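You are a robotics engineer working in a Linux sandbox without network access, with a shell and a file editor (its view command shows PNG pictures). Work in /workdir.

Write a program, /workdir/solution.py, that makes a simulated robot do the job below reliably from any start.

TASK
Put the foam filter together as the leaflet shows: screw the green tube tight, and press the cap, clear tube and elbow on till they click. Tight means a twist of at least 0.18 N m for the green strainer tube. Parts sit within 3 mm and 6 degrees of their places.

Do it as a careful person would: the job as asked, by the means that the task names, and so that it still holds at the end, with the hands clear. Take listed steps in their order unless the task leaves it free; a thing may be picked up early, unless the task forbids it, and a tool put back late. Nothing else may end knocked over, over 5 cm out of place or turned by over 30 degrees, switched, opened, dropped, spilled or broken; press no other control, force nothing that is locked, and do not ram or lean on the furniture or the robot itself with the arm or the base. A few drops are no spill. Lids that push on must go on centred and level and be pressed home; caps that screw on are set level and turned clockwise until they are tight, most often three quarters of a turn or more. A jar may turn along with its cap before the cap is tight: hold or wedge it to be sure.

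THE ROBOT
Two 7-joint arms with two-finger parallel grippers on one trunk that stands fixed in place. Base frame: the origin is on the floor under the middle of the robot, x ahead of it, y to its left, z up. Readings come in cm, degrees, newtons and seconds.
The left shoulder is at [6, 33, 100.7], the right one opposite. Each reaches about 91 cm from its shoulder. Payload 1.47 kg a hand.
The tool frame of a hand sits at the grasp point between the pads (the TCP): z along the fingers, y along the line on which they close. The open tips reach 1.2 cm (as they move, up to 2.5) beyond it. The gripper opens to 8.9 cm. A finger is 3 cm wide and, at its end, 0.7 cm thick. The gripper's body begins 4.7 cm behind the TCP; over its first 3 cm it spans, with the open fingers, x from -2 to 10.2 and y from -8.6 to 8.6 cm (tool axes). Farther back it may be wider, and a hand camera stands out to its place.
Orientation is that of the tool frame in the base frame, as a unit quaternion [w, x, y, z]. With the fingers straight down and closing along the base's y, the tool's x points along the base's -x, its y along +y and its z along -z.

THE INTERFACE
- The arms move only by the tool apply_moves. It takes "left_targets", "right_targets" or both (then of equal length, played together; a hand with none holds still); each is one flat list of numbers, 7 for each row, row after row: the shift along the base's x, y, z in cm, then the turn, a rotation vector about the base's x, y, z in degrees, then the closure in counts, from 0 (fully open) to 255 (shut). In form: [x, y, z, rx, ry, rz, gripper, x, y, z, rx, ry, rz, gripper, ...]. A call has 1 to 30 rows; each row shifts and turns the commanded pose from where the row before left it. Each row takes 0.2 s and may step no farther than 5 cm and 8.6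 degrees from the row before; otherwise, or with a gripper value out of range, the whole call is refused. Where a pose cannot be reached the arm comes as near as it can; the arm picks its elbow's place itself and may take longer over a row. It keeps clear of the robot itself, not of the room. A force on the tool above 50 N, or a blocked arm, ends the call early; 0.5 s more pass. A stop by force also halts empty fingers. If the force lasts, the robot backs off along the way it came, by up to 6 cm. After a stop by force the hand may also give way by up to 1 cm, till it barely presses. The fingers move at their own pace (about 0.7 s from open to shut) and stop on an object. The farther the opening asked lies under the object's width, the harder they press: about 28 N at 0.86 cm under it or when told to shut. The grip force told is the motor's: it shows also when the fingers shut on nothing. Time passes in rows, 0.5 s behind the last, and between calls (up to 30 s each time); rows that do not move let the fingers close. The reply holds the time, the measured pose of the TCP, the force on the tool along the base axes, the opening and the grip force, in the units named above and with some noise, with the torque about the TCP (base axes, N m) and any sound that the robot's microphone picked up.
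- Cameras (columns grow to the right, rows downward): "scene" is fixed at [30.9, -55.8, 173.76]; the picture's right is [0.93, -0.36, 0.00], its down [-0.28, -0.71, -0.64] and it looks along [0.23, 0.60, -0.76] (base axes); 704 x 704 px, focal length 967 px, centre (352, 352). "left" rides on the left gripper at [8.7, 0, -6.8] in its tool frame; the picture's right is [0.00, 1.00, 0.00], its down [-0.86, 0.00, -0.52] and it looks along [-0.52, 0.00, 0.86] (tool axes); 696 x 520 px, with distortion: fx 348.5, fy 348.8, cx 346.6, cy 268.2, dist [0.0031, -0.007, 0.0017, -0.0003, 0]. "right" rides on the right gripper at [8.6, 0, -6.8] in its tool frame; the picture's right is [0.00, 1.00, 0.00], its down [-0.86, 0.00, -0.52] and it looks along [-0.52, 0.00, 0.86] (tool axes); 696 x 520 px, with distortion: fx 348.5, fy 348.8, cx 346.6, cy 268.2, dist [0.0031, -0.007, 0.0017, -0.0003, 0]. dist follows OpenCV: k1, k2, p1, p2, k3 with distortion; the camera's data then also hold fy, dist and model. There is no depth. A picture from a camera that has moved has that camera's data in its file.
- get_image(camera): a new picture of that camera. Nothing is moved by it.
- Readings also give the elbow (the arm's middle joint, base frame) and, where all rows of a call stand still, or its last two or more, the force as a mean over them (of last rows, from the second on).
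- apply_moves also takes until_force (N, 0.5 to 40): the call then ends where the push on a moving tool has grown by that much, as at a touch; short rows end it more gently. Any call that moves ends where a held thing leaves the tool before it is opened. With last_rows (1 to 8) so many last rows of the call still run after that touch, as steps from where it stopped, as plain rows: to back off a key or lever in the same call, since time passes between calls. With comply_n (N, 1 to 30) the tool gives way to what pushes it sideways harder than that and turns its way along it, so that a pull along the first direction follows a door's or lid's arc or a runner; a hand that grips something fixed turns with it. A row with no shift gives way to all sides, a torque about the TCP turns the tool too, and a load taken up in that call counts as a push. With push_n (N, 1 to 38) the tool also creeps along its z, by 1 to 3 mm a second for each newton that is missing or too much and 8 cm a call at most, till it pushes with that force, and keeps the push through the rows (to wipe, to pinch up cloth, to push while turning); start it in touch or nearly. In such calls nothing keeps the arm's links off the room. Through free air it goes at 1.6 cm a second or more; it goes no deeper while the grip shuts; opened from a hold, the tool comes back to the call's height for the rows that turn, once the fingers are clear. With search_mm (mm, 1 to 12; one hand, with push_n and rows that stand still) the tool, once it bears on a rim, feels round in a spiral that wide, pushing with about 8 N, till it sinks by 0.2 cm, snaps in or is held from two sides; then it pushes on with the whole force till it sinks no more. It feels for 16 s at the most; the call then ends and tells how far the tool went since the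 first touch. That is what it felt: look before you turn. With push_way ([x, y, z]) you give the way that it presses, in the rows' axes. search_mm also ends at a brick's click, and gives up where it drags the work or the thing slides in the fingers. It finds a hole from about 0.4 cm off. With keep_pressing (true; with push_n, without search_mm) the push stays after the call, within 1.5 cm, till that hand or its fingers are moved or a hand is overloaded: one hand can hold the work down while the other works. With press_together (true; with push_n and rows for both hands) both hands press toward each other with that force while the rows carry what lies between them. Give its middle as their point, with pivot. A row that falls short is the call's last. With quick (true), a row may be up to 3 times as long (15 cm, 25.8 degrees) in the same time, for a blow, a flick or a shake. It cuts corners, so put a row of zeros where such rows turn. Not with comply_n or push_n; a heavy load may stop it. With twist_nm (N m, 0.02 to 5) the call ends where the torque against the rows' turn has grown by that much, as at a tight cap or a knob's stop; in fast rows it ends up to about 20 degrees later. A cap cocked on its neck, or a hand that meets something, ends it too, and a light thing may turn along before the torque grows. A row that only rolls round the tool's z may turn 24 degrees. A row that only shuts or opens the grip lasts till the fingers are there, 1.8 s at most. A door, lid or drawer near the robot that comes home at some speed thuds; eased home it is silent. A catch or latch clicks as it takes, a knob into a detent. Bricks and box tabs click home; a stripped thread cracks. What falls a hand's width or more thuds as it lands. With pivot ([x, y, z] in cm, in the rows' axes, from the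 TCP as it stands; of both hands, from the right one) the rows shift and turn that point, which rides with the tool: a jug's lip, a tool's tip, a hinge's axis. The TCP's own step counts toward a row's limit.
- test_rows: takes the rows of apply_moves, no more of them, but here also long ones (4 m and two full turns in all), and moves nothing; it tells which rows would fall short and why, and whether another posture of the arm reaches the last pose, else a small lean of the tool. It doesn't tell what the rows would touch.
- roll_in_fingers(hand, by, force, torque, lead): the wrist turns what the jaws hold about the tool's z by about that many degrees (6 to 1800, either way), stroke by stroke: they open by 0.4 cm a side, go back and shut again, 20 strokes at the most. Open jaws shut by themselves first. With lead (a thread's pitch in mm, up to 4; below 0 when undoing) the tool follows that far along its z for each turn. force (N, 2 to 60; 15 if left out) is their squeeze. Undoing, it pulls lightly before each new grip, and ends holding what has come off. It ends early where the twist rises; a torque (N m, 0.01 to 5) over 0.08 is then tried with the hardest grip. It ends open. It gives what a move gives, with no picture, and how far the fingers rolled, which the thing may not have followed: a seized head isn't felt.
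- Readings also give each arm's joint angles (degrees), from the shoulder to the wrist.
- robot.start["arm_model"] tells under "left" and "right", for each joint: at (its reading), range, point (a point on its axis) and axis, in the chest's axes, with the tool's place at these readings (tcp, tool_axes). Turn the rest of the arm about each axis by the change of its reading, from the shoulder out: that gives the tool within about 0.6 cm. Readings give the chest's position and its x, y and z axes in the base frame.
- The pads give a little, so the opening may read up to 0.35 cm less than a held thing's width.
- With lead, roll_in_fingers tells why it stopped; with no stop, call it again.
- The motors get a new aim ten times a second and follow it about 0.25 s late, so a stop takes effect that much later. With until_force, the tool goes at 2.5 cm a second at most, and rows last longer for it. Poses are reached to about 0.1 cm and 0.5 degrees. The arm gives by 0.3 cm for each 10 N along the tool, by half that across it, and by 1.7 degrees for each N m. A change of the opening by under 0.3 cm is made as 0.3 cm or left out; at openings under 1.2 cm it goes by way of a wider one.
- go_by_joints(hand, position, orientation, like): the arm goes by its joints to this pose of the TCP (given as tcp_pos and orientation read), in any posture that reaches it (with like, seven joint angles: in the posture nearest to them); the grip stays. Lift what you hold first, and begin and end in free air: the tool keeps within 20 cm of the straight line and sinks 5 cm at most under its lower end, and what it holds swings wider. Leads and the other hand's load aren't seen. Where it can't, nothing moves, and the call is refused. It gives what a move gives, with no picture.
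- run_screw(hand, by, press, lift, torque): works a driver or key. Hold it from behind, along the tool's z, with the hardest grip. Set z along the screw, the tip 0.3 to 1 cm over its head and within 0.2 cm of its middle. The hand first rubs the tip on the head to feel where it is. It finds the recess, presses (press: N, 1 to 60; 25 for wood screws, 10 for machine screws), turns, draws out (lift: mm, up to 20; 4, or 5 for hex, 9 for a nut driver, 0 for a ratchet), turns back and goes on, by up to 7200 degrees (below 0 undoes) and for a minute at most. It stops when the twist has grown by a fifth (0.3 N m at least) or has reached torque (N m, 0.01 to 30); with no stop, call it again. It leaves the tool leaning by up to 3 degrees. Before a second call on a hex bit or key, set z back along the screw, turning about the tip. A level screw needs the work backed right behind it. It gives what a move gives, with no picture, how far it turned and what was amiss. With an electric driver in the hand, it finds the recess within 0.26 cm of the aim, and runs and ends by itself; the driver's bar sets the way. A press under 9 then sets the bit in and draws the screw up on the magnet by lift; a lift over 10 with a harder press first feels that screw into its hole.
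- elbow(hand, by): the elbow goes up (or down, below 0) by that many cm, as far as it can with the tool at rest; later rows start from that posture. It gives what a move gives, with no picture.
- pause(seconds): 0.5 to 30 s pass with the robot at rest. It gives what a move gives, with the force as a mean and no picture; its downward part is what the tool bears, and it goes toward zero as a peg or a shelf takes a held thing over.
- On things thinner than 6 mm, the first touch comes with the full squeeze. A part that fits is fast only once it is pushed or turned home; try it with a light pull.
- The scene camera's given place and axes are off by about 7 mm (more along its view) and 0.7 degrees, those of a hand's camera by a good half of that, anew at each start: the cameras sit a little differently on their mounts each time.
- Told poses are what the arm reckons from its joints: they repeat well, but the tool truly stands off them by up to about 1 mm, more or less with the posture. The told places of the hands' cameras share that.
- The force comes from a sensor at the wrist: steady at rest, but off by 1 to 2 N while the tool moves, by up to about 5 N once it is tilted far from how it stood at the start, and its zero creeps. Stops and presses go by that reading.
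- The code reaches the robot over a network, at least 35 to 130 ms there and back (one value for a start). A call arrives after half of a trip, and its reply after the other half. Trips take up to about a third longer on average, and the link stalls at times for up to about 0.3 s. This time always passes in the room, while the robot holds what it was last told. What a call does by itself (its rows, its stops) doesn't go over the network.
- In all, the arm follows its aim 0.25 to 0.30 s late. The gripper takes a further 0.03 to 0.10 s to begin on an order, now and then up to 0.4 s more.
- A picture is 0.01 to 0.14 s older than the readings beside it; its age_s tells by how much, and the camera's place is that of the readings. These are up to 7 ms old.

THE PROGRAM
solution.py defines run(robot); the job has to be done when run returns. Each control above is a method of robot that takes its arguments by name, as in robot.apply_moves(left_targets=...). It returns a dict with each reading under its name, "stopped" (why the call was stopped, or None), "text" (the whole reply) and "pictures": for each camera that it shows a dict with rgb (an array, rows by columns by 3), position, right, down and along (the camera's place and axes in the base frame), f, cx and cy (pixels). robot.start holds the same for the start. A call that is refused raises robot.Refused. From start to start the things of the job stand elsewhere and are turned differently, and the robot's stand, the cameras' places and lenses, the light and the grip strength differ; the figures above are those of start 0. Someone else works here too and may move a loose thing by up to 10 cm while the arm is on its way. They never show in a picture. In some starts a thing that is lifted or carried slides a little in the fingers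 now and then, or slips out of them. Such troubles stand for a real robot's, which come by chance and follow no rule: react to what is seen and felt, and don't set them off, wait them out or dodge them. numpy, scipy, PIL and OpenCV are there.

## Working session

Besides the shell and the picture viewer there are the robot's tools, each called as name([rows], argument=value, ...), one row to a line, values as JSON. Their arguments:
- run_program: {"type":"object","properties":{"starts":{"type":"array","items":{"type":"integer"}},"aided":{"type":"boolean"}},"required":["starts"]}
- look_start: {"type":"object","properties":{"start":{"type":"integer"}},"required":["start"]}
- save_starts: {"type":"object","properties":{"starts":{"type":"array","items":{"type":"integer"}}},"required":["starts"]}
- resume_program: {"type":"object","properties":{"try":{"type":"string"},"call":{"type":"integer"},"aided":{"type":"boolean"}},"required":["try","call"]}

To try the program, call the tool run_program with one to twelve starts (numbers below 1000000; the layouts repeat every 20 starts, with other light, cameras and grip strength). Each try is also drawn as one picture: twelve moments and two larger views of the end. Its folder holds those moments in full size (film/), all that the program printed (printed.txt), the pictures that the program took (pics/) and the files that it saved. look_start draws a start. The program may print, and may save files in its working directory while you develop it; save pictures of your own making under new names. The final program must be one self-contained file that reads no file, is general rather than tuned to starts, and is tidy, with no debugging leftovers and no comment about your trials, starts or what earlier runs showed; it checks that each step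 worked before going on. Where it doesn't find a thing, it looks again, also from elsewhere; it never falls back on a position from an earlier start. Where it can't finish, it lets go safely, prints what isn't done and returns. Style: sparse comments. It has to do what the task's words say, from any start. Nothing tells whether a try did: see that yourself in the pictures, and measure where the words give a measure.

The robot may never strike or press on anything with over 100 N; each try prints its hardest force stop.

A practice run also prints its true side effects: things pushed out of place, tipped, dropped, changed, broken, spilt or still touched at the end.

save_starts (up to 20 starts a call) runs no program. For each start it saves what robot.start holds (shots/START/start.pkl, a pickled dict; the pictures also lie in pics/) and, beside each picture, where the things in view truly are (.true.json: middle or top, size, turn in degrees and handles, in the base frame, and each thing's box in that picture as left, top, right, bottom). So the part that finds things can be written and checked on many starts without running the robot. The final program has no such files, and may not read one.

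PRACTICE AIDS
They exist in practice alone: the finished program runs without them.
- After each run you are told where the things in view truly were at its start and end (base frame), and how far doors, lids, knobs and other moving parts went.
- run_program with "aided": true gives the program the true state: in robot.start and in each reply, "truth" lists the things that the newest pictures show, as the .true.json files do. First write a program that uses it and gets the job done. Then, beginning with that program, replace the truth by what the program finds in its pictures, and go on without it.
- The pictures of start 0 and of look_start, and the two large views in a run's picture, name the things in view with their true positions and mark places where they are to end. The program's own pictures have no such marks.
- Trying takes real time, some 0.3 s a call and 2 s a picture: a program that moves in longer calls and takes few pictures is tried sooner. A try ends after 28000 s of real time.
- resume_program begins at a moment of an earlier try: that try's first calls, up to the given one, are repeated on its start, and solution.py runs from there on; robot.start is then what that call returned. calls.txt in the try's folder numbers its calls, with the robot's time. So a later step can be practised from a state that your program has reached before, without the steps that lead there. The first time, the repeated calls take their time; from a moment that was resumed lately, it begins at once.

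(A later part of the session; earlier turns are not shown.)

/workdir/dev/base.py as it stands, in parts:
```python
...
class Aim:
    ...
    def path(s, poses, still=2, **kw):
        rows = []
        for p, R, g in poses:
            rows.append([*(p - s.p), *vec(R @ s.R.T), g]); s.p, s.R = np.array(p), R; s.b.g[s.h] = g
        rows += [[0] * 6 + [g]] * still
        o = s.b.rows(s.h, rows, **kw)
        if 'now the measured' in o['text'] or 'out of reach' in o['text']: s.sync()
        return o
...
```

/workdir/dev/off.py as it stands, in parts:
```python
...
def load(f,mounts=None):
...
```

```bash
cd /workdir && echo == 25; cut -c1-200 runs/012_start25/log.txt | head -50; echo == 34; grep -v '  \. ' runs/012_start34/log.txt | cut -c1-180 | sed -n 18,75p
```

```text
== 25
    0 c0  survey ()
    3 c1   untwist () -> None [ 22.5 -26.4 -19.5 134.3 -14.4  44.4  11. ] 
    7 c2   untwist () -> None [ 23.  -26.6 -19.8 134.3 -14.8  44.4  11.2] 
    7 c4   match (v1) (<foot [77.04  5.93 75.15] t0.0 ERR [ 0.54 -0.17  0.15] T0> R[1.   0.66 0.98])
    7 c4   match (v2) (<foot [ 63.61 -32.18  74.82] t0.0 ERR [-12.89 -38.28  -0.18] T0> R[1.   0.26 0.97])
    7 c4   match (v1) (<cartridge [71.54 34.88 75.47] t0.0 ERR [0.44 0.18 0.07] T0> R[1.   0.4  0.99])
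    7 c4   match (v2) (<cartridge [81.64 -3.97 75.39] t0.0 ERR [ 10.54 -38.67  -0.01] T0> R[0.57 0.39 0.62])
    7 c4   match (v1) (None R[0. 0. 0.])
    7 c4   match (v2) (<green tube [ 72.42 -21.22  75.39] t0.0 ERR [ 0.42 -0.22 -0.01] T0> R[1.   0.75 0.99])
    7 c4   match (v1) (<black ring [63.26 22.47 75.61] t0.0 ERR [0.26 0.07 0.21] T0> R[1.   0.69 0.99])
    7 c4   match (v2) (<black ring [ 60.87 -20.34  75.34] t0.0 ERR [ -2.13 -42.74  -0.06] T0> R[1.   0.44 0.96])
    7 c4   match (v1) (<blue ring [61.11 32.71 75.79] t0.0 ERR [0.21 0.11 0.39] T0> R[1.   0.9  0.99])
    7 c4   match (v2) (<blue ring [ 68.07 -24.41  75.41] t0.0 ERR [  7.17 -57.01   0.01] T0> R[1.   0.18 0.11])
    7 c4   match (v1) (<yellow ring [73.54 24.57 75.61] t0.0 ERR [0.34 0.07 0.21] T0> R[1.   0.86 0.99])
    7 c4   match (v2) (None R[0. 0. 0.])
    7 c4   match (v1) (<air stone [59.34 33.94 75.44] t0.0 ERR [-6.76 59.94  0.04] T0> R[1.   0.34 0.98])
    7 c4   match (v2) (<air stone [ 66.43 -26.24  75.46] t0.0 ERR [ 0.33 -0.24  0.06] T0> R[1.   0.71 0.97])
    7 c4   match (v1) (<cap [63.38 23.05 75.4 ] t0.0 ERR [ 2.78 43.05 -0.  ] T0 H-95.0> R[1.   0.33 0.98])
    7 c4   match (v2) (<cap [ 60.92 -20.21  75.45] t0.0 ERR [ 0.32 -0.21  0.05] T0 H-95.0> R[1.   0.63 0.98])
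    7 c4   match (v1) (<elbow [61.14 32.8  75.48] t0.0 h-60 ERR [ 1.54 64.23  0.08] T0 H-5.0> R[1.   0.6  0.74])
    7 c4   match (v2) (<elbow [ 59.88 -31.71  75.43] t0.0 h-4 ERR [ 0.28 -0.27  0.03] T0 H-5.0> R[1.   0.67 0.99])
   27 c8   calibrate (left (v1 v3 v4)) -> None [ 0.16 -0.03  0.32 -0.44 -0.06  0.2 ] 
   37 c13   calibrate (right (v2 v5 v6)) -> None [-0.09  0.26  0.17  0.02 -0.08 -0.28] 
   37 c13   match (v2 v5 v6) (<clear tube [ 71.07 -32.49  75.4 ] t0.0 ERR [ 0.07  0.01 -0.  ] T0> R[1.   0.41 0.99])
   37 c13   seek (cartridge)
   44 c17    match (v7 v8) (<cartridge [ 82.3  -15.01  75.38] t0.0 ERR [ 11.2  -49.71  -0.02] T0> R[1.   0.28 0.76])
   50 c21    match (v9 v10) (<cartridge [82.51 -4.19 75.34] t0.0 ERR [ 11.41 -38.89  -0.06] T0> R[1.   0.27 0.91])
   59 c26    match (v11 v12) (<cartridge [55.49 20.59 75.4 ] t0.0 ERR [-15.61 -14.11   0.  ] T0> R[0.65 0.14 0.27])
   66 c30    match (v13 v14) (<cartridge [71.08 34.65 75.42] t0.0 ERR [-0.02 -0.05  0.02] T0> R[1.   0.46 0.93])
   66 c30    TROUBLE in seek the cartridge is nowhere to be seen
   66 c30   TROUBLE in survey the cartridge is nowhere to be seen
   69 c31  END {'foot': ([76.5, 6.1, 77.9], 75.0, 0, -70.0), 'cartridge': ([71.1, 34.7, 76.7], 75.4, 0, -78.0), 'black ring': ([63.0, 22.4, 76.5], 75.4, 0, -78.0), 'blue ring': ([60.9, 32.6, 76.3], 75
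== 34
    8 c4   match (v1) (<cap [40.86 24.48 75.52] t0.0 ERR [ 0.26 49.28  0.12] T0 H-91.0> R[1.   0.42 0.53])
    8 c4   match (v2) (<cap [ 40.95 -24.71  74.98] t0.0 ERR [ 0.35  0.09 -0.42] T0 H-91.0> R[1.   0.61 0.98])
    8 c4   match (v1) (<elbow [51.34 58.55 75.41] t0.0 h-85 ERR [10.94 94.83  0.01] T0 H-1.0> R[1.   0.36 0.99])
    8 c4   match (v2) (<elbow [ 40.89 -36.07  75.25] t0.0 h-1 ERR [ 0.49  0.22 -0.15] T0 H-1.0> R[1.   0.65 0.99])
   28 c8   calibrate (left (v1 v3 v4)) -> None [-0.31 -0.16  0.6  -0.22 -0.07 -0.13] 
   36 c13   calibrate (right (v2 v5 v6)) -> None [ 0.09 -0.13 -0.93 -0.26  0.25  0.45] 
   36 c13   match (v2 v5 v6) (<clear tube [ 52.12 -36.54  75.4 ] t0.0 ERR [ 0.22 -0.04 -0.  ] T0> R[0.93 0.43 0.99])
   36 c13   seek (cartridge)
   44 c17    match (v7 v8) (<cartridge [ 62.57 -25.06  75.43] t0.0 ERR [ 11.57 -50.56   0.03] T0> R[1.   0.25 0.99])
   50 c21    match (v9 v10) (<cartridge [ 61.5  -30.45  75.61] t0.0 ERR [ 10.5  -55.95   0.21] T0> R[1.   0.21 0.99])
   58 c26    match (v11 v12) (<cartridge [60.84 12.69 75.58] t0.0 ERR [  9.84 -12.81   0.18] T0> R[1.   0.23 0.87])
   65 c30    match (v13 v14) (<cartridge [50.95 25.44 75.46] t0.0 ERR [-0.05 -0.06  0.06] T0> R[1.   0.48 0.99])
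   65 c30   seek (black ring)
   72 c35    match (v15 v16) (<black ring [ 32.35 -19.49  75.44] t0.0 ERR [ -8.85 -33.99   0.04] T0> R[0.71 0.12 0.72])
   78 c39    match (v17 v18) (<black ring [67.64 -7.9  75.22] t0.0 ERR [ 26.44 -22.4   -0.18] T0> R[1.   0.26 0.62])
   87 c44    match (v19 v20) (<black ring [41.18 14.44 75.49] t0.0 ERR [-0.02 -0.06  0.09] T0> R[0.69 0.81 0.98])
   87 c44   seek (air stone)
   95 c49    match (v21 v22) (<air stone [ 46.73 -30.42  75.46] t0.0 ERR [ 0.23 -0.02  0.06] T0> R[1.   0.79 0.74])
   95 c49  fit (cartridge)
   95 c49   pick (cartridge)
   95 c49    plan  -> (left 10.45 40 -39.78)  
  102 c54    match (v23 v24) (<cartridge [51.06 25.44 75.48] t0.0 ERR [ 0.06 -0.06  0.08] T0> R[1.   0.67 0.99])
  106 c56    lower (78.51) -> 0.02  
  108 c58    grip (5.20) -> None gap 5.52 18.1 J[   4.   12.    6.  141. -129.   18.  145.] 
  110 c60    match (v25) (<cartridge [51.1  25.37 78.67] t0.2 ERR [ 0.1  -0.03  0.07] T0> R[0.85 0.59 0.95])
  110 c60   pick  -> left  
  110 c60   put_on (left cartridge)
  113 c62    match (v26) (<cartridge [45.62 -0.08 83.47] t0.5 ERR [ 0.02 -0.08  0.07] T1> R[0.83 0.71 0.99])
  113 c62    find_stack  -> True (<foot [50.39 -4.24 75.  ] t0.0 ERR [-0.01 -0.04  0.  ] T0>) 
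  115 c64    match (v27) (<cartridge [50.5  -4.3  82.62] t0.1 ERR [0.   0.   0.12] T0> R[0.85 0.54 0.97])
  121 c67      TEXT stopped in row 17 (left hand): the force on the tool changed by as much as was asked; the commanded pose now lies on the row's line, as far along as the tool go
  122 c68      TEXT stopped in row 2 (left hand): the force on the tool changed by as much as was asked; the commanded pose now lies on the row's line, as far along as the tool got
  122 c68     lower (79.85) -> 0.30  
  122 c68    work_down (79.85 0.60) -> True  
  124 c69    grip (6.80) -> None gap 6.8 0.1 J[  15.   29.   20.  115. -134.    3.  122.] 
  125 c70   inspect (cartridge)
  132 c72     untwist () -> None [ 22.8 -26.3 -19.9 134.  -14.2  44.7  10.6] 
  132 c72    stance  -> (left -39.99 40)  
  136 c76    find_stack  -> True (<foot [50.3  -4.25 75.  ] t0.0 ERR [-0.1  -0.05  0.  ] T0>) 
  136 c76    match (v28 v29) (<cartridge [50.28 -4.33 76.71] t0.3 ERR [-0.02 -0.03 -0.29] T0> R[1.   0.62 0.99])
  136 c76   inspect  -> (<cartridge [50.28 -4.33 76.71] t0.3 ERR [-0.02 -0.03 -0.29] T0> (v28 v29))  
  136 c76  fit (green tube)
  136 c76   pick (green tube)
  136 c76    plan  -> (right 19.76 40 32.98)  
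  143 c81    match (v30 v31) (<green tube [ 52.34 -24.98  75.44] t0.0 ERR [0.24 0.02 0.04] T0> R[1.   0.9  0.99])
  148 c83    lower (81.51) -> -0.11  
  151 c85    grip (1.37) -> None gap 2.41 24.4 J[ 132.  -22. -124.  157.   10.  -29.  -30.] 
  152 c87    match (v32) (<green tube [ 52.32 -25.04  78.72] t0.1 ERR [ 0.22 -0.04  0.02] T0> R[0.62 0.81 0.99])
  152 c87   pick  -> right  
  152 c87   put_on (right green tube)
  155 c89    match (v33) (<green tube [44.84 -7.81 83.39] t0.2 ERR [ 0.24 -0.01  0.09] T0> R[0.66 0.69 0.99])
  155 c89    find_stack  -> True (<foot [50.58 -4.17 75.  ] t0.0 ERR [0.18 0.03 0.  ] T0>) 
  157 c91    match (v34) (<green tube [50.6  -4.12 82.54] t0.3 ERR [0.2  0.08 0.14] T0> R[0.63 0.67 0.99])
  161 c94      TEXT stopped in row 7 (right hand): the force on the tool changed by as much as was asked; the commanded pose now lies on the row's line, as far along as the tool go
  162 c95      TEXT stopped in row 3 (right hand): the force on the tool changed by as much as was asked; the commanded pose now lies on the row's line, as far along as the tool go
  162 c95     lower (85.95) -> 0.31  
  162 c95    work_down (85.95 0.60) -> True  
  164 c96    grip (3.67) -> None gap 3.64 0.1 J[ 55.  12. -28. 146. -26. -19.  24.] 
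```

```bash
cd /workdir && awk '/screw \(green/{f=1} f' runs/012_start27/log.txt | cut -c1-150 | sed -n '1,110p'
```

```text
   99 c62   screw (green tube)
   99 c62    sweep_round  -> (left 40 -65.00 35.00)  
  102 c63      . [59.53, 18.33, 91.81] F [0.5, 1.4, -1.6] Mz -0.07 gap 3.65 0.1
  105 c64       . [59.56, 18.31, 85.78] F [0.1, 1.3, -1.5] Mz -0.08 gap 3.65 0.1
  105 c64    lower (85.87) -> -0.09  
  106 c65      . [59.56, 18.33, 85.91] F [0.5, 1.0, -1.6] Mz -0.03 gap 3.65 0.0
  108 c66      . [59.56, 18.31, 85.93] F [0.0, 1.0, 10.7] Mz -0.06 gap 2.4 25.0
  110 c67    TEXT stopped in row 7 (left hand): the torque grew by the amount asked; the commanded pose is now the measured one
  110 c67      . [59.47, 18.64, 85.92] F [-0.8, -1.4, -0.8] Mz 0.05 gap 2.4 25.5
  112 c68      . [59.7, 18.26, 85.86] F [0.8, 1.2, -2.0] Mz -0.04 gap 3.65 0.1
  115 c69      . [59.58, 18.29, 85.82] F [-0.8, 1.8, 21.5] Mz -0.05 gap 2.37 25.8
  116 c70      . [59.58, 18.29, 85.82] F [-0.73, 1.74, 21.58] Mz -0.05 gap 2.37 26.3
  117 c71      . [59.58, 18.29, 85.82] F [-0.73, 1.75, 21.54] Mz -0.07 gap 2.37 25.4
  117 c72      . [59.58, 18.29, 85.82] F [-0.82, 1.75, 21.55] Mz -0.08 gap 2.37 25.3
  118 c73      . [59.58, 18.29, 85.82] F [-0.79, 1.68, 21.54] Mz -0.04 gap 2.37 25.7
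  119 c74      . [59.57, 18.29, 85.81] F [-0.9, 1.9, 21.6] Mz 0.01 gap 2.37 25.8
  120 c75      . [59.57, 18.29, 85.81] F [-1.2, 2.0, 21.8] Mz -0.01 gap 2.37 25.6
  121 c76      . [59.57, 18.31, 85.81] F [-3.3, 2.7, 22.2] Mz -0.03 gap 2.37 25.5
  122 c77      . [59.55, 18.31, 85.81] F [-0.9, 1.8, 22.0] Mz -0.01 gap 2.37 26.0
  122 c78      . [59.56, 18.32, 85.8] F [-4.5, 2.6, 22.5] Mz -0.02 gap 2.37 25.4
  123 c79      . [59.56, 18.32, 85.8] F [-3.9, 2.1, 22.6] Mz 0.01 gap 2.37 25.7
  124 c80      . [59.55, 18.33, 85.8] F [-3.8, 2.0, 22.2] Mz -0.03 gap 2.37 25.6
  125 c81      . [59.55, 18.33, 85.8] F [-4.2, 2.1, 23.1] Mz -0.01 gap 2.37 25.8
  127 c82      . [59.66, 18.28, 85.86] F [0.6, 1.2, -1.5] Mz -0.05 gap 3.68 0.0
  129 c83      . [59.65, 18.28, 85.85] F [0.1, 1.2, 10.1] Mz -0.03 gap 2.4 24.6
  130 c84    TEXT stopped in row 6 (left hand): the torque grew by the amount asked; the commanded pose is now the measured one
  130 c84      . [59.57, 18.55, 85.81] F [0.0, -1.8, -1.3] Mz 0.1 gap 2.4 25.0
  133 c85      . [59.67, 18.35, 85.88] F [0.8, 1.3, -1.1] Mz -0.05 gap 3.68 0.0
  136 c86      . [59.61, 18.31, 85.78] F [0.5, 1.6, 19.3] Mz -0.05 gap 2.37 23.8
  136 c87      . [59.61, 18.31, 85.78] F [0.7, 1.55, 19.4] Mz -0.03 gap 2.37 24.6
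  137 c88      . [59.61, 18.31, 85.78] F [0.45, 1.61, 19.87] Mz -0.02 gap 2.37 24.7
  138 c89      . [59.61, 18.3, 85.78] F [-0.05, 1.73, 21.17] Mz -0.01 gap 2.37 24.9
  139 c90      . [59.6, 18.3, 85.78] F [-0.11, 1.73, 21.16] Mz -0.01 gap 2.37 25.3
  140 c91      . [59.6, 18.31, 85.77] F [-0.2, 1.6, 21.8] Mz -0.04 gap 2.37 24.9
  140 c92      . [59.59, 18.31, 85.77] F [0.2, 1.4, 19.5] Mz 0.01 gap 2.37 25.2
  141 c93      . [59.58, 18.32, 85.77] F [0.4, 1.4, 19.8] Mz 0.01 gap 2.37 24.7
  142 c94      . [59.58, 18.33, 85.77] F [0.2, 1.5, 19.5] Mz -0.06 gap 2.37 25.0
  143 c95      . [59.57, 18.33, 85.76] F [-0.1, 1.5, 19.2] Mz -0.01 gap 2.37 24.3
  144 c96      . [59.57, 18.35, 85.76] F [-0.2, 1.4, 19.4] Mz -0.01 gap 2.37 25.2
  145 c97      . [59.58, 18.35, 85.76] F [0.0, 1.1, 19.5] Mz 0.01 gap 2.37 24.4
  145 c98      . [59.56, 18.36, 85.76] F [-0.8, 0.4, 20.3] Mz -0.01 gap 2.37 24.6
  148 c99      . [59.71, 18.4, 85.91] F [0.6, 1.1, -1.6] Mz -0.04 gap 3.68 0.1
  150 c100      . [59.63, 18.32, 85.85] F [0.3, 1.7, 9.9] Mz -0.06 gap 2.4 25.8
  151 c101    TEXT stopped in row 5 (left hand): the torque grew by the amount asked; the commanded pose is now the measured one
  151 c101      . [59.51, 18.52, 85.84] F [-0.5, -0.2, -0.9] Mz 0.06 gap 2.4 25.0
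  154 c102      . [59.68, 18.28, 85.87] F [0.6, 1.2, -1.5] Mz -0.04 gap 3.68 0.1
  156 c103      . [59.61, 18.34, 85.87] F [-0.5, 1.5, 23.2] Mz -0.07 gap 2.37 25.6
  157 c104      . [59.61, 18.34, 85.87] F [-0.55, 1.51, 23.23] Mz -0.07 gap 2.37 25.6
  158 c105      . [59.61, 18.34, 85.87] F [-0.64, 1.53, 23.22] Mz -0.09 gap 2.37 25.5
  159 c106      . [59.61, 18.34, 85.87] F [-0.72, 1.58, 23.19] Mz -0.1 gap 2.37 25.1
  159 c107      . [59.61, 18.34, 85.87] F [-0.66, 1.55, 23.16] Mz -0.11 gap 2.37 25.6
  160 c108      . [59.61, 18.35, 85.87] F [-0.3, 0.7, 22.9] Mz 0.02 gap 2.37 25.4
  161 c109      . [59.6, 18.35, 85.86] F [-0.9, 0.7, 22.9] Mz 0.02 gap 2.37 25.1
  162 c110      . [59.6, 18.36, 85.86] F [-0.8, 0.6, 23.2] Mz -0.02 gap 2.37 26.0
  163 c111      . [59.59, 18.36, 85.86] F [-0.9, 0.8, 23.4] Mz 0.0 gap 2.37 24.9
  163 c112      . [59.59, 18.37, 85.86] F [-0.4, 0.8, 21.7] Mz -0.04 gap 2.37 25.3
  164 c113      . [59.58, 18.37, 85.85] F [-0.6, 0.7, 21.8] Mz 0.01 gap 2.37 24.7
  165 c114      . [59.58, 18.38, 85.85] F [-0.4, 0.5, 21.9] Mz 0.02 gap 2.37 25.5
  166 c115      . [59.57, 18.39, 85.85] F [-0.4, 0.6, 21.8] Mz 0.01 gap 2.37 25.6
  168 c116      . [59.72, 18.4, 85.88] F [0.9, 1.4, -1.5] Mz -0.06 gap 3.68 0.0
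  170 c117      . [59.71, 18.38, 85.88] F [0.2, 1.4, 9.9] Mz -0.05 gap 2.37 24.8
  172 c118    TEXT stopped in row 6 (left hand): the torque grew by the amount asked; the commanded pose is now the measured one
  172 c118      . [59.6, 18.61, 85.85] F [-0.6, -1.5, -0.6] Mz 0.1 gap 2.37 25.3
  174 c119      . [59.62, 18.28, 85.9] F [-0.1, 1.2, -2.0] Mz -0.09 gap 3.68 0.1
  177 c120      . [59.57, 18.31, 85.79] F [0.0, 1.5, 20.7] Mz 0.03 gap 2.37 24.8
  178 c121      . [59.57, 18.31, 85.79] F [-0.05, 1.49, 20.86] Mz 0.0 gap 2.37 24.9
  178 c122      . [59.57, 18.31, 85.79] F [-0.12, 1.52, 20.86] Mz 0.01 gap 2.37 24.7
  179 c123      . [59.57, 18.31, 85.79] F [-0.17, 1.54, 20.84] Mz -0.04 gap 2.37 24.1
  180 c124      . [59.57, 18.31, 85.79] F [-0.14, 1.46, 20.84] Mz -0.02 gap 2.37 24.7
  181 c125      . [59.56, 18.31, 85.79] F [0.3, 1.1, 21.1] Mz 0.03 gap 2.37 25.3
  182 c126      . [59.56, 18.31, 85.79] F [-0.1, 1.0, 21.0] Mz 0.01 gap 2.37 24.9
  182 c127      . [59.55, 18.32, 85.78] F [-0.3, 1.3, 20.5] Mz 0.03 gap 2.37 24.7
  183 c128      . [59.54, 18.32, 85.78] F [-0.6, 1.0, 21.3] Mz 0.01 gap 2.37 24.6
  184 c129      . [59.54, 18.34, 85.78] F [-0.2, 1.2, 21.6] Mz -0.01 gap 2.37 24.6
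  185 c130      . [59.53, 18.34, 85.78] F [-0.4, 0.9, 19.4] Mz -0.01 gap 2.37 24.6
  186 c131      . [59.53, 18.34, 85.77] F [-0.5, 0.7, 19.4] Mz 0.0 gap 2.37 25.5
  187 c132      . [59.52, 18.35, 85.77] F [0.3, 1.1, 19.7] Mz -0.03 gap 2.37 24.3
  188 c133      . [59.7, 18.42, 85.9] F [1.0, 1.3, -1.7] Mz -0.04 gap 3.68 0.1
  190 c134      . [59.64, 18.34, 85.85] F [0.4, 1.3, 9.4] Mz 0.03 gap 2.4 24.7
  192 c135    TEXT stopped in row 6 (left hand): the torque grew by the amount asked; the commanded pose is now the measured one
  192 c135      . [59.58, 18.63, 85.82] F [0.0, -1.0, -1.1] Mz 0.07 gap 2.37 25.3
  195 c136      . [59.52, 18.27, 85.88] F [0.5, 1.1, -1.6] Mz -0.06 gap 3.68 0.0
  198 c137      . [59.49, 18.29, 85.85] F [-0.3, 1.4, 20.6] Mz -0.02 gap 2.37 25.4
  199 c138      . [59.49, 18.29, 85.85] F [-0.33, 1.67, 20.61] Mz -0.05 gap 2.37 25.3
  199 c139      . [59.49, 18.29, 85.85] F [-0.46, 1.76, 20.6] Mz -0.08 gap 2.37 25.2
  200 c140      . [59.49, 18.29, 85.85] F [-0.49, 1.73, 20.58] Mz -0.06 gap 2.37 25.5
  201 c141      . [59.49, 18.29, 85.85] F [-0.44, 1.68, 20.55] Mz -0.05 gap 2.37 24.9
  202 c142      . [59.49, 18.3, 85.85] F [-0.2, 0.8, 20.7] Mz -0.02 gap 2.37 25.5
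  203 c143      . [59.49, 18.31, 85.85] F [-2.8, 1.5, 21.7] Mz -0.06 gap 2.37 25.0
  204 c144      . [59.49, 18.31, 85.84] F [-2.6, 1.7, 21.9] Mz -0.01 gap 2.37 25.3
  204 c145      . [59.49, 18.32, 85.84] F [-2.9, 1.8, 21.6] Mz 0.0 gap 2.37 25.5
  205 c146      . [59.51, 18.33, 85.84] F [-2.6, 1.6, 21.6] Mz 0.03 gap 2.37 25.3
  206 c147      . [59.5, 18.33, 85.84] F [-2.7, 1.9, 22.1] Mz -0.02 gap 2.37 25.3
  207 c148      . [59.5, 18.34, 85.84] F [-3.1, 1.8, 22.1] Mz 0.0 gap 2.37 25.4
  208 c149      . [59.5, 18.35, 85.83] F [-4.5, 0.6, 22.1] Mz -0.02 gap 2.37 25.1
  210 c150      . [59.67, 18.3, 85.86] F [0.4, 0.9, -1.7] Mz -0.05 gap 3.68 0.0
  211 c151      . [59.66, 18.31, 85.88] F [0.1, 0.8, 10.0] Mz -0.04 gap 2.4 25.3
  213 c152    TEXT stopped in row 5 (left hand): the torque grew by the amount asked; the commanded pose is now the measured one
  213 c152      . [59.54, 18.58, 85.85] F [-0.4, -1.0, -1.2] Mz 0.0 gap 2.4 25.3
  216 c153      . [59.61, 18.27, 85.92] F [0.8, 1.2, -1.6] Mz -0.05 gap 3.68 0.1
  218 c154      . [59.57, 18.24, 85.87] F [-0.9, 0.4, 20.6] Mz -0.01 gap 2.37 25.4
  219 c155      . [59.57, 18.24, 85.87] F [-1.0, 0.33, 20.66] Mz -0.02 gap 2.37 24.9
  220 c156      . [59.57, 18.24, 85.87] F [-1.05, 0.38, 20.61] Mz -0.02 gap 2.37 25.1
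  221 c157      . [59.57, 18.24, 85.87] F [-1.08, 0.41, 20.6] Mz -0.02 gap 2.37 26.0
  221 c158      . [59.57, 18.24, 85.87] F [-1.04, 0.37, 20.61] Mz -0.03 gap 2.37 24.9
  222 c159      . [59.57, 18.24, 85.86] F [-0.5, 0.3, 20.9] Mz -0.01 gap 2.37 25.0
  223 c160      . [59.56, 18.25, 85.86] F [-0.7, 0.0, 21.2] Mz 0.0 gap 2.37 25.4
  224 c161      . [59.55, 18.25, 85.86] F [-1.0, 0.3, 20.9] Mz -0.03 gap 2.37 25.4
  225 c162      . [59.55, 18.27, 85.85] F [-1.3, -0.1, 21.1] Mz -0.04 gap 2.37 25.5
  226 c163      . [59.54, 18.27, 85.85] F [-0.8, 0.2, 21.1] Mz -0.02 gap 2.37 25.6
```

```bash
cd /workdir && awk '/screw \(green/{f=1} f' runs/012_start27/log.txt | grep -A1 'torque grew' | grep -v '^--' | awk 'NR%2==1{r=$6} NR%2==0{print r, $0}' | cut -c1-100 | awk 'NR%2==0'; tail -62 runs/012_start27/log.txt | cut -c1-130; for s in 22 31 36; do echo == $s; awk '/screw \(green/{f=1} /inspect \(green/{if(f)exit} f' runs/012_start$s/log.txt | cut -c1-100 | grep -v 'gap 3.6' | tail -48 | awk '{$1="";$2="";print}' | cut -c1-90; done
```

```text
row   130 c84      . [59.57, 18.55, 85.81] F [0.0, -1.8, -1.3] Mz 0.1 gap 2.4 25.0
row   172 c118      . [59.6, 18.61, 85.85] F [-0.6, -1.5, -0.6] Mz 0.1 gap 2.37 25.3
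row   213 c152      . [59.54, 18.58, 85.85] F [-0.4, -1.0, -1.2] Mz 0.0 gap 2.4 25.3
row   254 c186      . [59.54, 18.51, 85.79] F [-0.2, -1.0, -1.1] Mz -0.01 gap 2.37 25.6
row   295 c220      . [59.52, 18.31, 85.82] F [-0.4, 0.8, -1.3] Mz 0.02 gap 2.4 24.6
row   334 c254      . [59.63, 18.43, 85.77] F [-0.3, 0.4, -1.1] Mz 0.06 gap 2.37 25.0
row   374 c288      . [59.52, 18.28, 85.87] F [2.1, 0.4, -1.7] Mz 0.04 gap 2.37 25.3
row   414 c322      . [59.75, 18.33, 85.87] F [0.3, 0.3, -1.3] Mz 0.04 gap 2.3 24.2
row   453 c356      . [59.86, 18.45, 85.9] F [0.0, -0.3, -1.8] Mz 0.01 gap 2.3 22.9
row   493 c390      . [59.7, 18.29, 85.78] F [1.4, 0.4, -1.8] Mz -0.04 gap 2.3 25.5
row   532 c424      . [59.52, 18.54, 85.67] F [-2.1, -0.8, 0.5] Mz 0.02 gap 2.3 24.3
row   572 c458      . [59.65, 18.17, 85.82] F [1.2, -0.6, -1.5] Mz 0.0 gap 2.3 23.5
row   612 c492      . [59.64, 18.11, 85.87] F [-0.6, -0.6, -0.8] Mz 0.02 gap 2.27 24.0
row   652 c526      . [59.61, 18.3, 85.63] F [0.9, -1.1, -1.3] Mz 0.09 gap 2.27 23.3
  691 c560      . [59.63, 18.37, 85.8] F [6.79, -0.2, 21.82] Mz -0.02 gap 2.3 23.4
  692 c561      . [59.62, 18.37, 85.8] F [6.69, -0.23, 21.78] Mz 0.0 gap 2.3 23.6
  692 c562      . [59.62, 18.36, 85.79] F [6.61, -0.22, 21.75] Mz -0.04 gap 2.3 23.6
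  693 c563      . [59.62, 18.36, 85.79] F [6.53, -0.26, 21.75] Mz -0.04 gap 2.3 23.6
  694 c564      . [59.62, 18.36, 85.76] F [6.7, -0.7, 21.4] Mz 0.01 gap 2.3 23.5
  695 c565      . [59.63, 18.35, 85.72] F [6.7, -0.2, 21.2] Mz 0.0 gap 2.3 23.3
  696 c566      . [59.64, 18.35, 85.69] F [6.8, -0.4, 21.2] Mz -0.02 gap 2.3 23.4
  696 c567      . [59.65, 18.34, 85.67] F [7.9, -1.0, 19.6] Mz 0.1 gap 2.3 23.2
  697 c568      . [59.64, 18.34, 85.66] F [7.4, -1.4, 20.3] Mz 0.12 gap 2.3 22.7
  698 c569      . [59.64, 18.33, 85.64] F [7.1, -0.2, 20.0] Mz 0.06 gap 2.27 22.3
  699 c570      . [59.63, 18.29, 85.61] F [6.0, -0.7, 20.2] Mz 0.05 gap 2.27 22.5
  700 c571      . [59.63, 18.29, 85.6] F [6.2, -1.6, 20.3] Mz 0.08 gap 2.27 22.4
  702 c572      . [59.72, 18.31, 85.9] F [0.9, 0.8, -2.0] Mz -0.04 gap 3.68 0.0
  704 c573      . [59.59, 18.34, 85.5] F [6.7, 0.2, 24.5] Mz -0.08 gap 2.3 23.5
  705 c574      . [59.59, 18.34, 85.5] F [6.56, -0.13, 24.23] Mz -0.03 gap 2.3 23.6
  706 c575      . [59.58, 18.34, 85.49] F [6.55, -0.14, 24.21] Mz -0.11 gap 2.3 23.4
  707 c576      . [59.58, 18.34, 85.49] F [6.57, -0.13, 24.19] Mz -0.03 gap 2.3 23.7
  708 c577      . [59.58, 18.34, 85.49] F [6.52, -0.15, 24.14] Mz -0.04 gap 2.3 23.4
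  708 c578      . [59.58, 18.34, 85.48] F [6.4, -0.1, 23.5] Mz 0.11 gap 2.3 23.4
  709 c579      . [59.59, 18.34, 85.45] F [4.9, -0.9, 23.2] Mz 0.09 gap 2.3 23.7
  710 c580      . [59.6, 18.33, 85.42] F [5.1, -1.0, 23.5] Mz 0.11 gap 2.3 23.6
  711 c581      . [59.6, 18.33, 85.4] F [4.9, -0.9, 24.1] Mz 0.08 gap 2.3 24.1
  712 c582      . [59.6, 18.33, 85.38] F [5.0, -0.8, 23.9] Mz 0.08 gap 2.3 23.7
  712 c583      . [59.55, 18.31, 85.35] F [4.5, -1.0, 23.1] Mz 0.08 gap 2.3 23.9
  713 c584      . [59.56, 18.31, 85.34] F [5.0, -1.4, 22.3] Mz 0.15 gap 2.3 24.0
  714 c585      . [59.57, 18.31, 85.31] F [4.8, -2.2, 22.1] Mz 0.12 gap 2.3 23.7
  716 c586      . [59.79, 18.3, 85.91] F [1.0, 1.4, -1.8] Mz -0.08 gap 3.65 0.1
  719 c587      . [59.62, 18.4, 85.37] F [6.6, 0.8, 28.0] Mz -0.1 gap 2.37 25.0
  720 c588      . [59.62, 18.4, 85.37] F [6.98, 0.64, 28.05] Mz -0.12 gap 2.37 24.8
  720 c589      . [59.62, 18.4, 85.36] F [6.96, 0.66, 28.0] Mz -0.12 gap 2.37 24.9
  721 c590      . [59.62, 18.4, 85.36] F [6.96, 0.63, 27.92] Mz -0.11 gap 2.37 25.1
  722 c591      . [59.62, 18.4, 85.36] F [6.94, 0.64, 27.89] Mz -0.11 gap 2.37 24.7
  723 c592      . [59.62, 18.4, 85.35] F [7.1, 0.7, 27.8] Mz 0.06 gap 2.3 24.8
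  724 c593      . [59.62, 18.41, 85.3] F [8.0, 0.4, 25.5] Mz 0.01 gap 2.37 25.5
  725 c594      . [59.62, 18.41, 85.27] F [7.4, 0.1, 26.1] Mz 0.06 gap 2.37 25.1
  725 c595      . [59.61, 18.39, 85.21] F [6.7, -1.1, 26.1] Mz 0.05 gap 2.37 25.3
  726 c596      . [59.62, 18.39, 85.18] F [7.0, -1.6, 24.7] Mz 0.07 gap 2.3 24.5
  727 c597      . [59.62, 18.39, 85.16] F [6.5, -1.5, 25.0] Mz 0.07 gap 2.3 24.8
  728 c598      . [59.61, 18.38, 85.12] F [6.1, -1.1, 26.1] Mz 0.02 gap 2.3 25.0
  729 c599      . [59.61, 18.39, 85.09] F [6.3, -1.5, 25.5] Mz 0.06 gap 2.3 25.7
  731 c600      . [59.83, 18.38, 85.89] F [1.1, 1.4, -2.1] Mz -0.07 gap 3.65 0.1
  734 c601      . [59.72, 18.4, 85.38] F [9.1, -0.3, 33.2] Mz -0.06 gap 2.37 25.5
  735 c602      . [59.72, 18.4, 85.38] F [9.07, -0.06, 32.81] Mz -0.05 gap 2.37 25.6
  736 c603      . [59.72, 18.4, 85.38] F [9.01, -0.05, 32.72] Mz -0.07 gap 2.37 25.7
  736 c604      . [59.72, 18.4, 85.37] F [8.95, -0.08, 32.68] Mz -0.11 gap 2.37 24.9
  737 c605      . [59.68, 18.4, 85.24] F [8.67, -0.39, 30.99] Mz -0.08 gap 2.37 25.5
  738 c606      . [59.68, 18.39, 85.17] F [9.4, -1.2, 30.4] Mz -0.09 gap 2.4 25.9
  739 c607      . [59.68, 18.37, 85.13] F [9.7, -1.2, 29.5] Mz -0.02 gap 2.37 25.7
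  740 c608      . [59.68, 18.38, 85.03] F [9.7, -1.5, 29.2] Mz -0.03 gap 2.37 26.0
  740 c609      . [59.67, 18.38, 84.98] F [10.4, -1.2, 28.0] Mz -0.04 gap 2.37 25.6
  741 c610      . [59.67, 18.35, 84.95] F [9.9, -2.1, 28.1] Mz 0.01 gap 2.37 25.5
  742 c611      . [59.67, 18.34, 84.91] F [9.6, -3.0, 27.2] Mz -0.02 gap 2.37 25.7
  743 c612      . [59.63, 18.36, 84.86] F [10.2, -3.0, 25.4] Mz 0.06 gap 2.37 25.2
  744 c613      . [59.61, 18.36, 84.83] F [9.7, -4.0, 25.4] Mz 0.08 gap 2.37 25.4
  746 c614      . [59.84, 18.41, 85.85] F [0.9, 1.4, -2.0] Mz -0.08 gap 3.65 0.0
  748 c615       . [59.83, 18.42, 85.83] F [0.97, 1.39, -1.98] Mz -0.07 gap 3.65 0.0
  748 c615    grip (3.67) -> None gap 3.65 0.0 J[ 98.  67. -78. 123.  57.  31.  28.] 
  749 c616      . [59.83, 18.51, 91.63] F [0.9, 1.2, -1.7] Mz -0.07 gap 3.65 0.1
  749 c616    TROUBLE in screw the green tube does not get tight
  749 c616   TROUBLE in fit the green tube does not get tight
  754 c618  untwist () -> None [ 22.7 -26.4 -19.6 134.  -14.3  44.7  10.5] 
  754 c618  END {'foot': ([60.0, 18.5, 77.9], 75.0, 0, 96.0), 'cartridge': ([60.1, 18.5, 78.3], 77.0, 0, -109.0), 'black ring': ([
== 22
  screw (green tube)
  sweep_round -> (right 40 -15.31 64.69)
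  lower (85.87) -> -0.05
  . [76.24, -1.03, 85.95] F [-0.2, 0.5, 6.8] Mz -0.01 gap 2.37 24.6
  . [76.02, -0.35, 85.9] F [0.5, 1.7, 5.9] Mz -0.02 gap 2.37 24.7
  . [76.32, -1.03, 85.97] F [2.7, 1.9, 6.6] Mz 0.02 gap 2.41 24.5
  . [76.03, -0.41, 85.91] F [1.6, 2.4, 6.5] Mz -0.01 gap 2.41 24.8
  . [76.27, -1.05, 85.9] F [1.0, 0.4, 6.8] Mz 0.02 gap 2.37 25.6
  . [76.01, -0.42, 85.86] F [-0.8, 0.5, 6.6] Mz -0.01 gap 2.37 25.1
  . [76.27, -1.06, 85.91] F [-0.3, 0.3, 6.8] Mz 0.0 gap 2.41 25.0
  . [76.02, -0.45, 85.9] F [-0.3, 1.1, 6.6] Mz -0.03 gap 2.41 24.6
  . [76.26, -1.03, 85.95] F [1.6, 2.6, 6.3] Mz 0.0 gap 2.37 24.6
  . [76.06, -0.46, 85.92] F [0.9, 1.1, 6.2] Mz 0.0 gap 2.37 25.5
  . [76.28, -1.07, 85.91] F [-0.1, 0.5, 7.2] Mz 0.01 gap 2.41 26.1
  . [76.04, -0.47, 85.88] F [0.8, 0.9, 6.2] Mz 0.01 gap 2.41 25.7
  . [76.28, -1.02, 85.95] F [2.4, 1.9, 6.5] Mz 0.0 gap 2.37 24.8
  . [76.04, -0.5, 85.92] F [1.9, 1.8, 6.4] Mz -0.02 gap 2.37 24.8
  . [76.24, -1.02, 85.93] F [-0.1, 0.3, 7.1] Mz 0.01 gap 2.41 25.0
  . [76.03, -0.45, 85.9] F [0.9, 0.5, 6.4] Mz -0.04 gap 2.41 25.3
  . [76.3, -1.03, 85.94] F [2.5, 2.6, 7.2] Mz 0.0 gap 2.37 25.7
  . [76.06, -0.5, 85.88] F [1.4, 1.5, 6.1] Mz -0.03 gap 2.37 25.4
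  . [76.27, -1.04, 85.88] F [-0.4, 0.3, 6.6] Mz 0.02 gap 2.41 24.8
  . [76.05, -0.49, 85.84] F [2.0, 1.2, 4.5] Mz -0.02 gap 2.41 24.4
  . [76.26, -1.02, 85.96] F [-0.1, 0.0, 7.0] Mz 0.01 gap 2.37 25.1
  . [76.08, -0.44, 85.92] F [1.1, 1.2, 5.8] Mz 0.0 gap 2.37 25.3
  . [76.25, -1.01, 85.93] F [2.1, 2.0, 6.4] Mz -0.02 gap 2.37 25.5
  . [76.05, -0.52, 85.93] F [1.0, 1.2, 6.4] Mz -0.05 gap 2.37 25.4
  . [76.27, -1.0, 85.9] F [1.9, 1.9, 6.1] Mz 0.01 gap 2.37 24.5
  . [76.03, -0.54, 85.85] F [0.9, 0.8, 6.3] Mz -0.04 gap 2.37 24.5
  . [76.26, -1.07, 85.93] F [-0.3, 0.7, 6.8] Mz 0.01 gap 2.37 24.9
  TEXT stopped in row 10 (right hand): the torque grew by the amount asked; the commande
  . [76.1, -0.78, 85.9] F [-0.4, 0.0, 0.4] Mz -0.05 gap 2.37 25.3
  . [76.24, -0.9, 85.83] F [1.1, 1.8, 13.3] Mz 0.0 gap 2.37 26.0
  . [76.24, -0.91, 85.83] F [1.18, 1.77, 13.25] Mz 0.0 gap 2.37 26.0
  . [76.24, -0.91, 85.83] F [1.07, 1.69, 13.29] Mz 0.01 gap 2.37 26.4
  . [76.24, -0.91, 85.83] F [1.01, 1.7, 13.31] Mz -0.01 gap 2.37 25.8
  . [76.24, -0.91, 85.83] F [0.9, 1.63, 13.28] Mz 0.0 gap 2.37 26.1
  . [76.23, -0.92, 85.83] F [1.6, 1.9, 13.2] Mz 0.26 gap 2.37 25.4
  . [76.21, -0.94, 85.83] F [1.3, 1.2, 12.9] Mz 0.23 gap 2.37 26.3
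  . [76.21, -0.93, 85.82] F [-0.1, -0.1, 13.2] Mz 0.28 gap 2.37 25.9
== 31
  screw (green tube)
  sweep_round -> (left 40 -61.85 38.15)
  lower (85.87) -> -0.04
  . [61.87, 20.95, 85.86] F [-0.8, 0.5, 11.3] Mz -0.01 gap 2.36 24.0
  . [61.89, 21.43, 85.7] F [1.2, -2.5, 6.6] Mz 0.0 gap 2.36 24.4
  . [61.85, 20.97, 85.86] F [-1.3, 1.2, 11.7] Mz -0.02 gap 2.4 25.8
  . [61.85, 21.48, 85.77] F [-1.1, 0.5, 8.4] Mz 0.01 gap 2.4 25.5
  . [61.85, 20.92, 85.88] F [-1.6, 1.1, 10.2] Mz -0.02 gap 2.36 24.9
  . [61.9, 21.52, 85.83] F [-2.4, 0.5, 11.7] Mz -0.01 gap 2.36 24.2
  . [61.86, 20.91, 85.89] F [-1.1, 1.0, 9.9] Mz -0.07 gap 2.4 24.5
  . [61.91, 21.51, 85.79] F [-0.3, -0.6, 8.7] Mz 0.02 gap 2.4 24.9
  . [61.87, 20.91, 85.87] F [-1.3, 1.0, 10.0] Mz -0.07 gap 2.36 24.7
  . [61.92, 21.57, 85.8] F [0.2, -0.6, 8.7] Mz 0.0 gap 2.36 25.4
  . [61.85, 20.94, 85.83] F [-0.6, 0.7, 10.7] Mz -0.06 gap 2.36 24.9
  . [61.89, 21.55, 85.76] F [-1.5, -0.4, 8.9] Mz 0.0 gap 2.36 25.3
  . [61.83, 20.95, 85.86] F [-1.2, 1.2, 9.9] Mz -0.05 gap 2.4 24.9
  . [61.93, 21.62, 85.79] F [-0.2, 2.1, 9.4] Mz -0.01 gap 2.4 24.3
  . [61.91, 21.04, 85.86] F [-0.6, 0.3, 10.2] Mz -0.07 gap 2.36 25.3
  . [61.84, 21.59, 85.78] F [-2.1, -0.1, 10.2] Mz 0.04 gap 2.36 25.1
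  . [61.89, 21.04, 85.9] F [-0.9, 1.2, 9.9] Mz -0.01 gap 2.4 25.0
  . [61.95, 21.61, 85.81] F [-1.0, -0.3, 10.7] Mz 0.01 gap 2.4 25.2
  . [61.88, 21.06, 85.86] F [-1.3, 1.5, 9.4] Mz -0.05 gap 2.36 25.2
  . [61.91, 21.66, 85.79] F [-1.6, 0.1, 9.8] Mz 0.01 gap 2.36 25.0
  . [61.87, 21.02, 85.86] F [-0.9, 1.0, 9.8] Mz -0.08 gap 2.4 24.9
  TEXT stopped in row 13 (left hand): the torque grew by the amount asked; the commanded
  . [61.87, 21.73, 85.76] F [0.0, 0.3, -0.1] Mz 0.0 gap 2.36 25.0
  . [61.86, 20.94, 85.85] F [-2.2, 2.4, 19.3] Mz -0.07 gap 2.4 25.8
  . [61.86, 20.94, 85.85] F [-2.26, 2.4, 19.21] Mz -0.04 gap 2.4 25.4
  . [61.86, 20.93, 85.85] F [-2.28, 2.4, 19.2] Mz -0.04 gap 2.4 25.5
  . [61.86, 20.93, 85.85] F [-2.29, 2.38, 19.13] Mz -0.05 gap 2.4 25.6
  . [61.86, 20.93, 85.85] F [-2.31, 2.33, 19.09] Mz -0.07 gap 2.4 25.4
  . [61.86, 20.93, 85.84] F [-1.9, 1.7, 18.6] Mz 0.22 gap 2.4 25.2
  . [61.85, 20.93, 85.84] F [-2.0, 1.6, 18.6] Mz 0.25 gap 2.4 25.4
== 36
  screw (green tube)
  sweep_round -> (right 40 -11.02 88.98)
  lower (85.87) -> 0.04
  . [52.52, 4.12, 85.82] F [-0.2, -0.2, 10.4] Mz 0.04 gap 2.4 24.9
  . [52.0, 4.61, 85.77] F [0.7, -0.8, 8.3] Mz 0.04 gap 2.4 25.1
  . [52.47, 4.13, 85.83] F [-0.4, -0.4, 9.5] Mz 0.01 gap 2.35 24.6
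  . [52.11, 4.52, 85.76] F [1.6, -1.7, 8.3] Mz 0.06 gap 2.35 24.2
  . [52.45, 4.12, 85.9] F [-0.6, -0.5, 9.7] Mz 0.05 gap 2.4 25.1
  . [52.1, 4.55, 85.81] F [0.5, -1.4, 8.1] Mz 0.03 gap 2.4 25.2
  . [52.48, 4.08, 85.87] F [-0.5, -0.4, 9.7] Mz 0.03 gap 2.35 24.8
  . [52.07, 4.56, 85.81] F [0.2, -0.4, 10.2] Mz 0.01 gap 2.35 25.3
  . [52.49, 4.05, 85.83] F [-0.3, 0.3, 9.6] Mz 0.05 gap 2.4 25.1
  . [52.02, 4.52, 85.73] F [1.4, 0.0, 8.2] Mz 0.08 gap 2.35 24.8
  . [52.44, 4.1, 85.85] F [-0.5, 1.1, 9.4] Mz 0.08 gap 2.4 26.0
  . [52.08, 4.4, 85.78] F [-0.9, -2.8, 9.0] Mz 0.05 gap 2.4 25.5
  . [52.42, 4.11, 85.85] F [-0.6, 1.0, 9.5] Mz 0.05 gap 2.35 25.4
  . [52.06, 4.48, 85.76] F [0.9, -0.6, 7.4] Mz 0.03 gap 2.35 25.6
  . [52.46, 4.02, 85.84] F [-0.1, -0.3, 9.6] Mz 0.08 gap 2.4 24.7
  . [52.09, 4.44, 85.78] F [0.4, -1.0, 8.9] Mz 0.05 gap 2.4 24.8
  . [52.42, 4.05, 85.8] F [-0.1, 0.9, 9.5] Mz 0.03 gap 2.35 25.7
  . [52.02, 4.5, 85.72] F [-0.5, -1.1, 9.3] Mz -0.01 gap 2.35 24.8
  . [52.41, 4.0, 85.81] F [-0.7, 0.0, 9.6] Mz 0.05 gap 2.4 24.9
  . [52.01, 4.52, 85.77] F [0.6, 0.3, 8.1] Mz 0.05 gap 2.4 25.2
  . [52.5, 4.02, 85.88] F [0.1, -0.1, 9.2] Mz 0.05 gap 2.35 25.0
  TEXT stopped in row 13 (right hand): the torque grew by the amount asked; the commande
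  . [52.04, 4.48, 85.78] F [-0.2, -0.6, -0.2] Mz 0.01 gap 2.35 24.7
  . [52.42, 4.13, 85.89] F [-2.1, 0.5, 19.4] Mz -0.02 gap 2.35 25.7
  . [52.42, 4.13, 85.89] F [-1.87, 0.4, 19.27] Mz 0.0 gap 2.35 25.9
  . [52.42, 4.13, 85.89] F [-1.85, 0.36, 19.24] Mz 0.0 gap 2.35 25.9
  . [52.42, 4.13, 85.89] F [-1.81, 0.37, 19.22] Mz 0.01 gap 2.35 25.6
  . [52.42, 4.13, 85.89] F [-1.82, 0.37, 19.19] Mz -0.01 gap 2.35 25.1
  . [52.41, 4.13, 85.88] F [-1.2, 0.2, 18.5] Mz 0.23 gap 2.35 26.3
  . [52.4, 4.13, 85.87] F [-1.7, 0.0, 18.5] Mz 0.25 gap 2.35 25.5
  . [52.41, 4.14, 85.84] F [-1.3, 0.5, 17.8] Mz 0.16 gap 2.35 25.5
  . [52.41, 4.15, 85.84] F [-1.3, 0.3, 18.0] Mz 0.22 gap 2.35 25.7
  . [52.41, 4.13, 85.82] F [-0.9, 0.1, 18.2] Mz 0.25 gap 2.35 25.2
```

```bash
cd /workdir && cat > dev/ik.py <<'E'
import pickle,glob,numpy as np
from scipy.spatial.transform import Rotation as Ro
AM=pickle.load(open('/workdir/shots/0/start.pkl','rb'))['arm_model']
CH=np.array([0,0,100.7]); I3=np.eye(3)
def _K(a): return np.array([[0,-a[2],a[1]],[a[2],0,-a[0]],[-a[1],a[0],0]])
PRE={s:[(np.array(a)/np.linalg.norm(a),np.array(p),_K(np.array(a)/np.linalg.norm(a))) for a,p in zip(m['axis'],m['point'])] for s,m in AM.items()}
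PRE={s:[(a,p,K,K@K) for a,p,K in v] for s,v in PRE.items()}
RANGE=np.array(AM['left']['range'])
def fk(side,q):
    m=AM[side]; R=I3; t=np.zeros(3); ax=np.empty((7,3)); pt=np.empty((7,3)); d=np.radians(np.array(q)-m['at']); s=np.sin(d); c=1-np.cos(d)
    for i,(a,p,K,K2) in enumerate(PRE[side]):
        ax[i]=R@a; pt[i]=w=R@p+t; R=R@(I3+s[i]*K+c[i]*K2); t=w-R@p
    tcp=R@m['tcp']+t; tool=R@np.array(m['tool_axes']).T; r=tcp-pt
    J=np.empty((6,7)); J[3:]=ax.T
    J[0]=ax[:,1]*r[:,2]-ax[:,2]*r[:,1]; J[1]=ax[:,2]*r[:,0]-ax[:,0]*r[:,2]; J[2]=ax[:,0]*r[:,1]-ax[:,1]*r[:,0]; J[:3]*=np.pi/180
    return tcp+CH,tool,J,pt+CH
def rv(M):
    v=np.array([M[2,1]-M[1,2],M[0,2]-M[2,0],M[1,0]-M[0,1]])/2; s=np.linalg.norm(v)
    return np.degrees(v/max(s,1e-12)*np.arctan2(s,(np.trace(M)-1)/2))
def ik(side,q,tcp,tool,it=8,lam=1e-5,step=15):
    q=np.array(q,float)
    for _ in range(it):
        p,R,J,_=fk(side,q); e=np.r_[tcp-p,rv(tool@R.T)]
        if abs(e).max()<2e-2: break
        d=J.T@np.linalg.solve(J@J.T+lam*np.eye(6),e); q+=d*min(1,step/abs(d).max())
    return q
def line(side,q,tcp,tool,n=12,**k):
    p,R,_,_=fk(side,q); v=Ro.from_matrix(tool@R.T).as_rotvec()
    for s in np.linspace(0,1,n+1)[1:]: q=ik(side,q,p+s*(tcp-p),Ro.from_rotvec(s*v).as_matrix()@R,**k)
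    return q
def sv(side,q): return np.linalg.svd(fk(side,q)[2]*np.array([3,3,3,1,1,1])[:,None])[1][-1]
E
cat > /tmp/t.py <<'E'
import sys; sys.path.insert(0,'/workdir/dev'); from ik import *
np.set_printoptions(precision=1,suppress=True,linewidth=200)
for side,q,sg in (('left',[16,4,12,142,45,-8,-38],1),('left',[24,3,0,145,-5,-8,4],1),('right',[39,4,-12,143,-33,-8,28],1)):
    p,R,_,_=fk(side,q); print('sv %.3f'%sv(side,q))
    for i in range(1,6):
        q2=line(side,q,p,Ro.from_rotvec([0,0,sg*7.2*i],degrees=True).as_matrix()@R,n=8); print(q2,abs(q2-q).max().round(),'%.3f'%sv(side,q2)); q=q2
# svs in passing runs
for r in ('22','31','36','21','27'):
    v=[]
    for f in sorted(glob.glob(f'/workdir/runs/012_start{r}/snap_*')):
        o=pickle.load(open(f,'rb')); h=list(o['pictures'])[0]; v.append(sv(h,o['state'][h+'_joint angles']))
    print(r,np.round(np.sort(v)[:12]*100))
E
python3 /tmp/t.py
```

```text
sv 0.023
[ 83.6   8.4 -54.9 142.1  43.   -7.1 -24.9] 68.0 0.066
[ 99.6  17.3 -69.7 140.5  49.   -3.6 -18.2] 16.0 0.156
[106.   27.7 -75.9 138.8  52.4   2.2  -9.4] 10.0 0.228
[109.1  38.1 -79.7 136.9  53.5   9.5   0.7] 10.0 0.278
[110.5  47.3 -82.4 134.7  52.7  17.1  11.4] 11.0 0.324
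sv 0.023
[ 93.6   7.7 -66.  144.7   7.2  -7.2   4.9] 70.0 0.099
[105.8  14.8 -75.9 143.7  13.5  -4.7  10.5] 12.0 0.213
[110.5  22.1 -79.2 142.   18.4  -0.7  16.9] 7.0 0.320
[113.1  29.4 -80.8 139.9  22.2   4.6  23.7] 7.0 0.398
[114.3  36.4 -81.8 137.2  24.9  10.9  30.6] 7.0 0.427
sv 0.026
[-28.9   8.3  54.4 142.3 -36.6  -7.1  19.8] 68.0 0.072
[-45.1  16.8  69.1 140.8 -42.9  -3.8  13.7] 16.0 0.166
[-51.7  26.4  75.2 139.  -46.9   1.5   5.6] 10.0 0.244
[-55.   36.3  79.  137.  -48.8   8.3  -3.6] 10.0 0.293
[-56.5  45.3  81.6 134.6 -48.9  15.8 -13.5] 10.0 0.335
22 [10. 13. 13. 14. 15. 15. 16. 16. 16. 16. 16. 17.]
31 [1. 1. 1. 3. 4. 4. 7. 7. 7. 8. 8. 9.]
36 [2. 3. 3. 3. 3. 4. 4. 4. 4. 5. 5. 5.]
21 [ 2.  2.  3.  4.  4.  5.  6.  6.  8. 10. 10. 10.]
27 [ 3.  3.  6.  8. 10. 11. 12. 13. 15. 16. 18. 18.]
```

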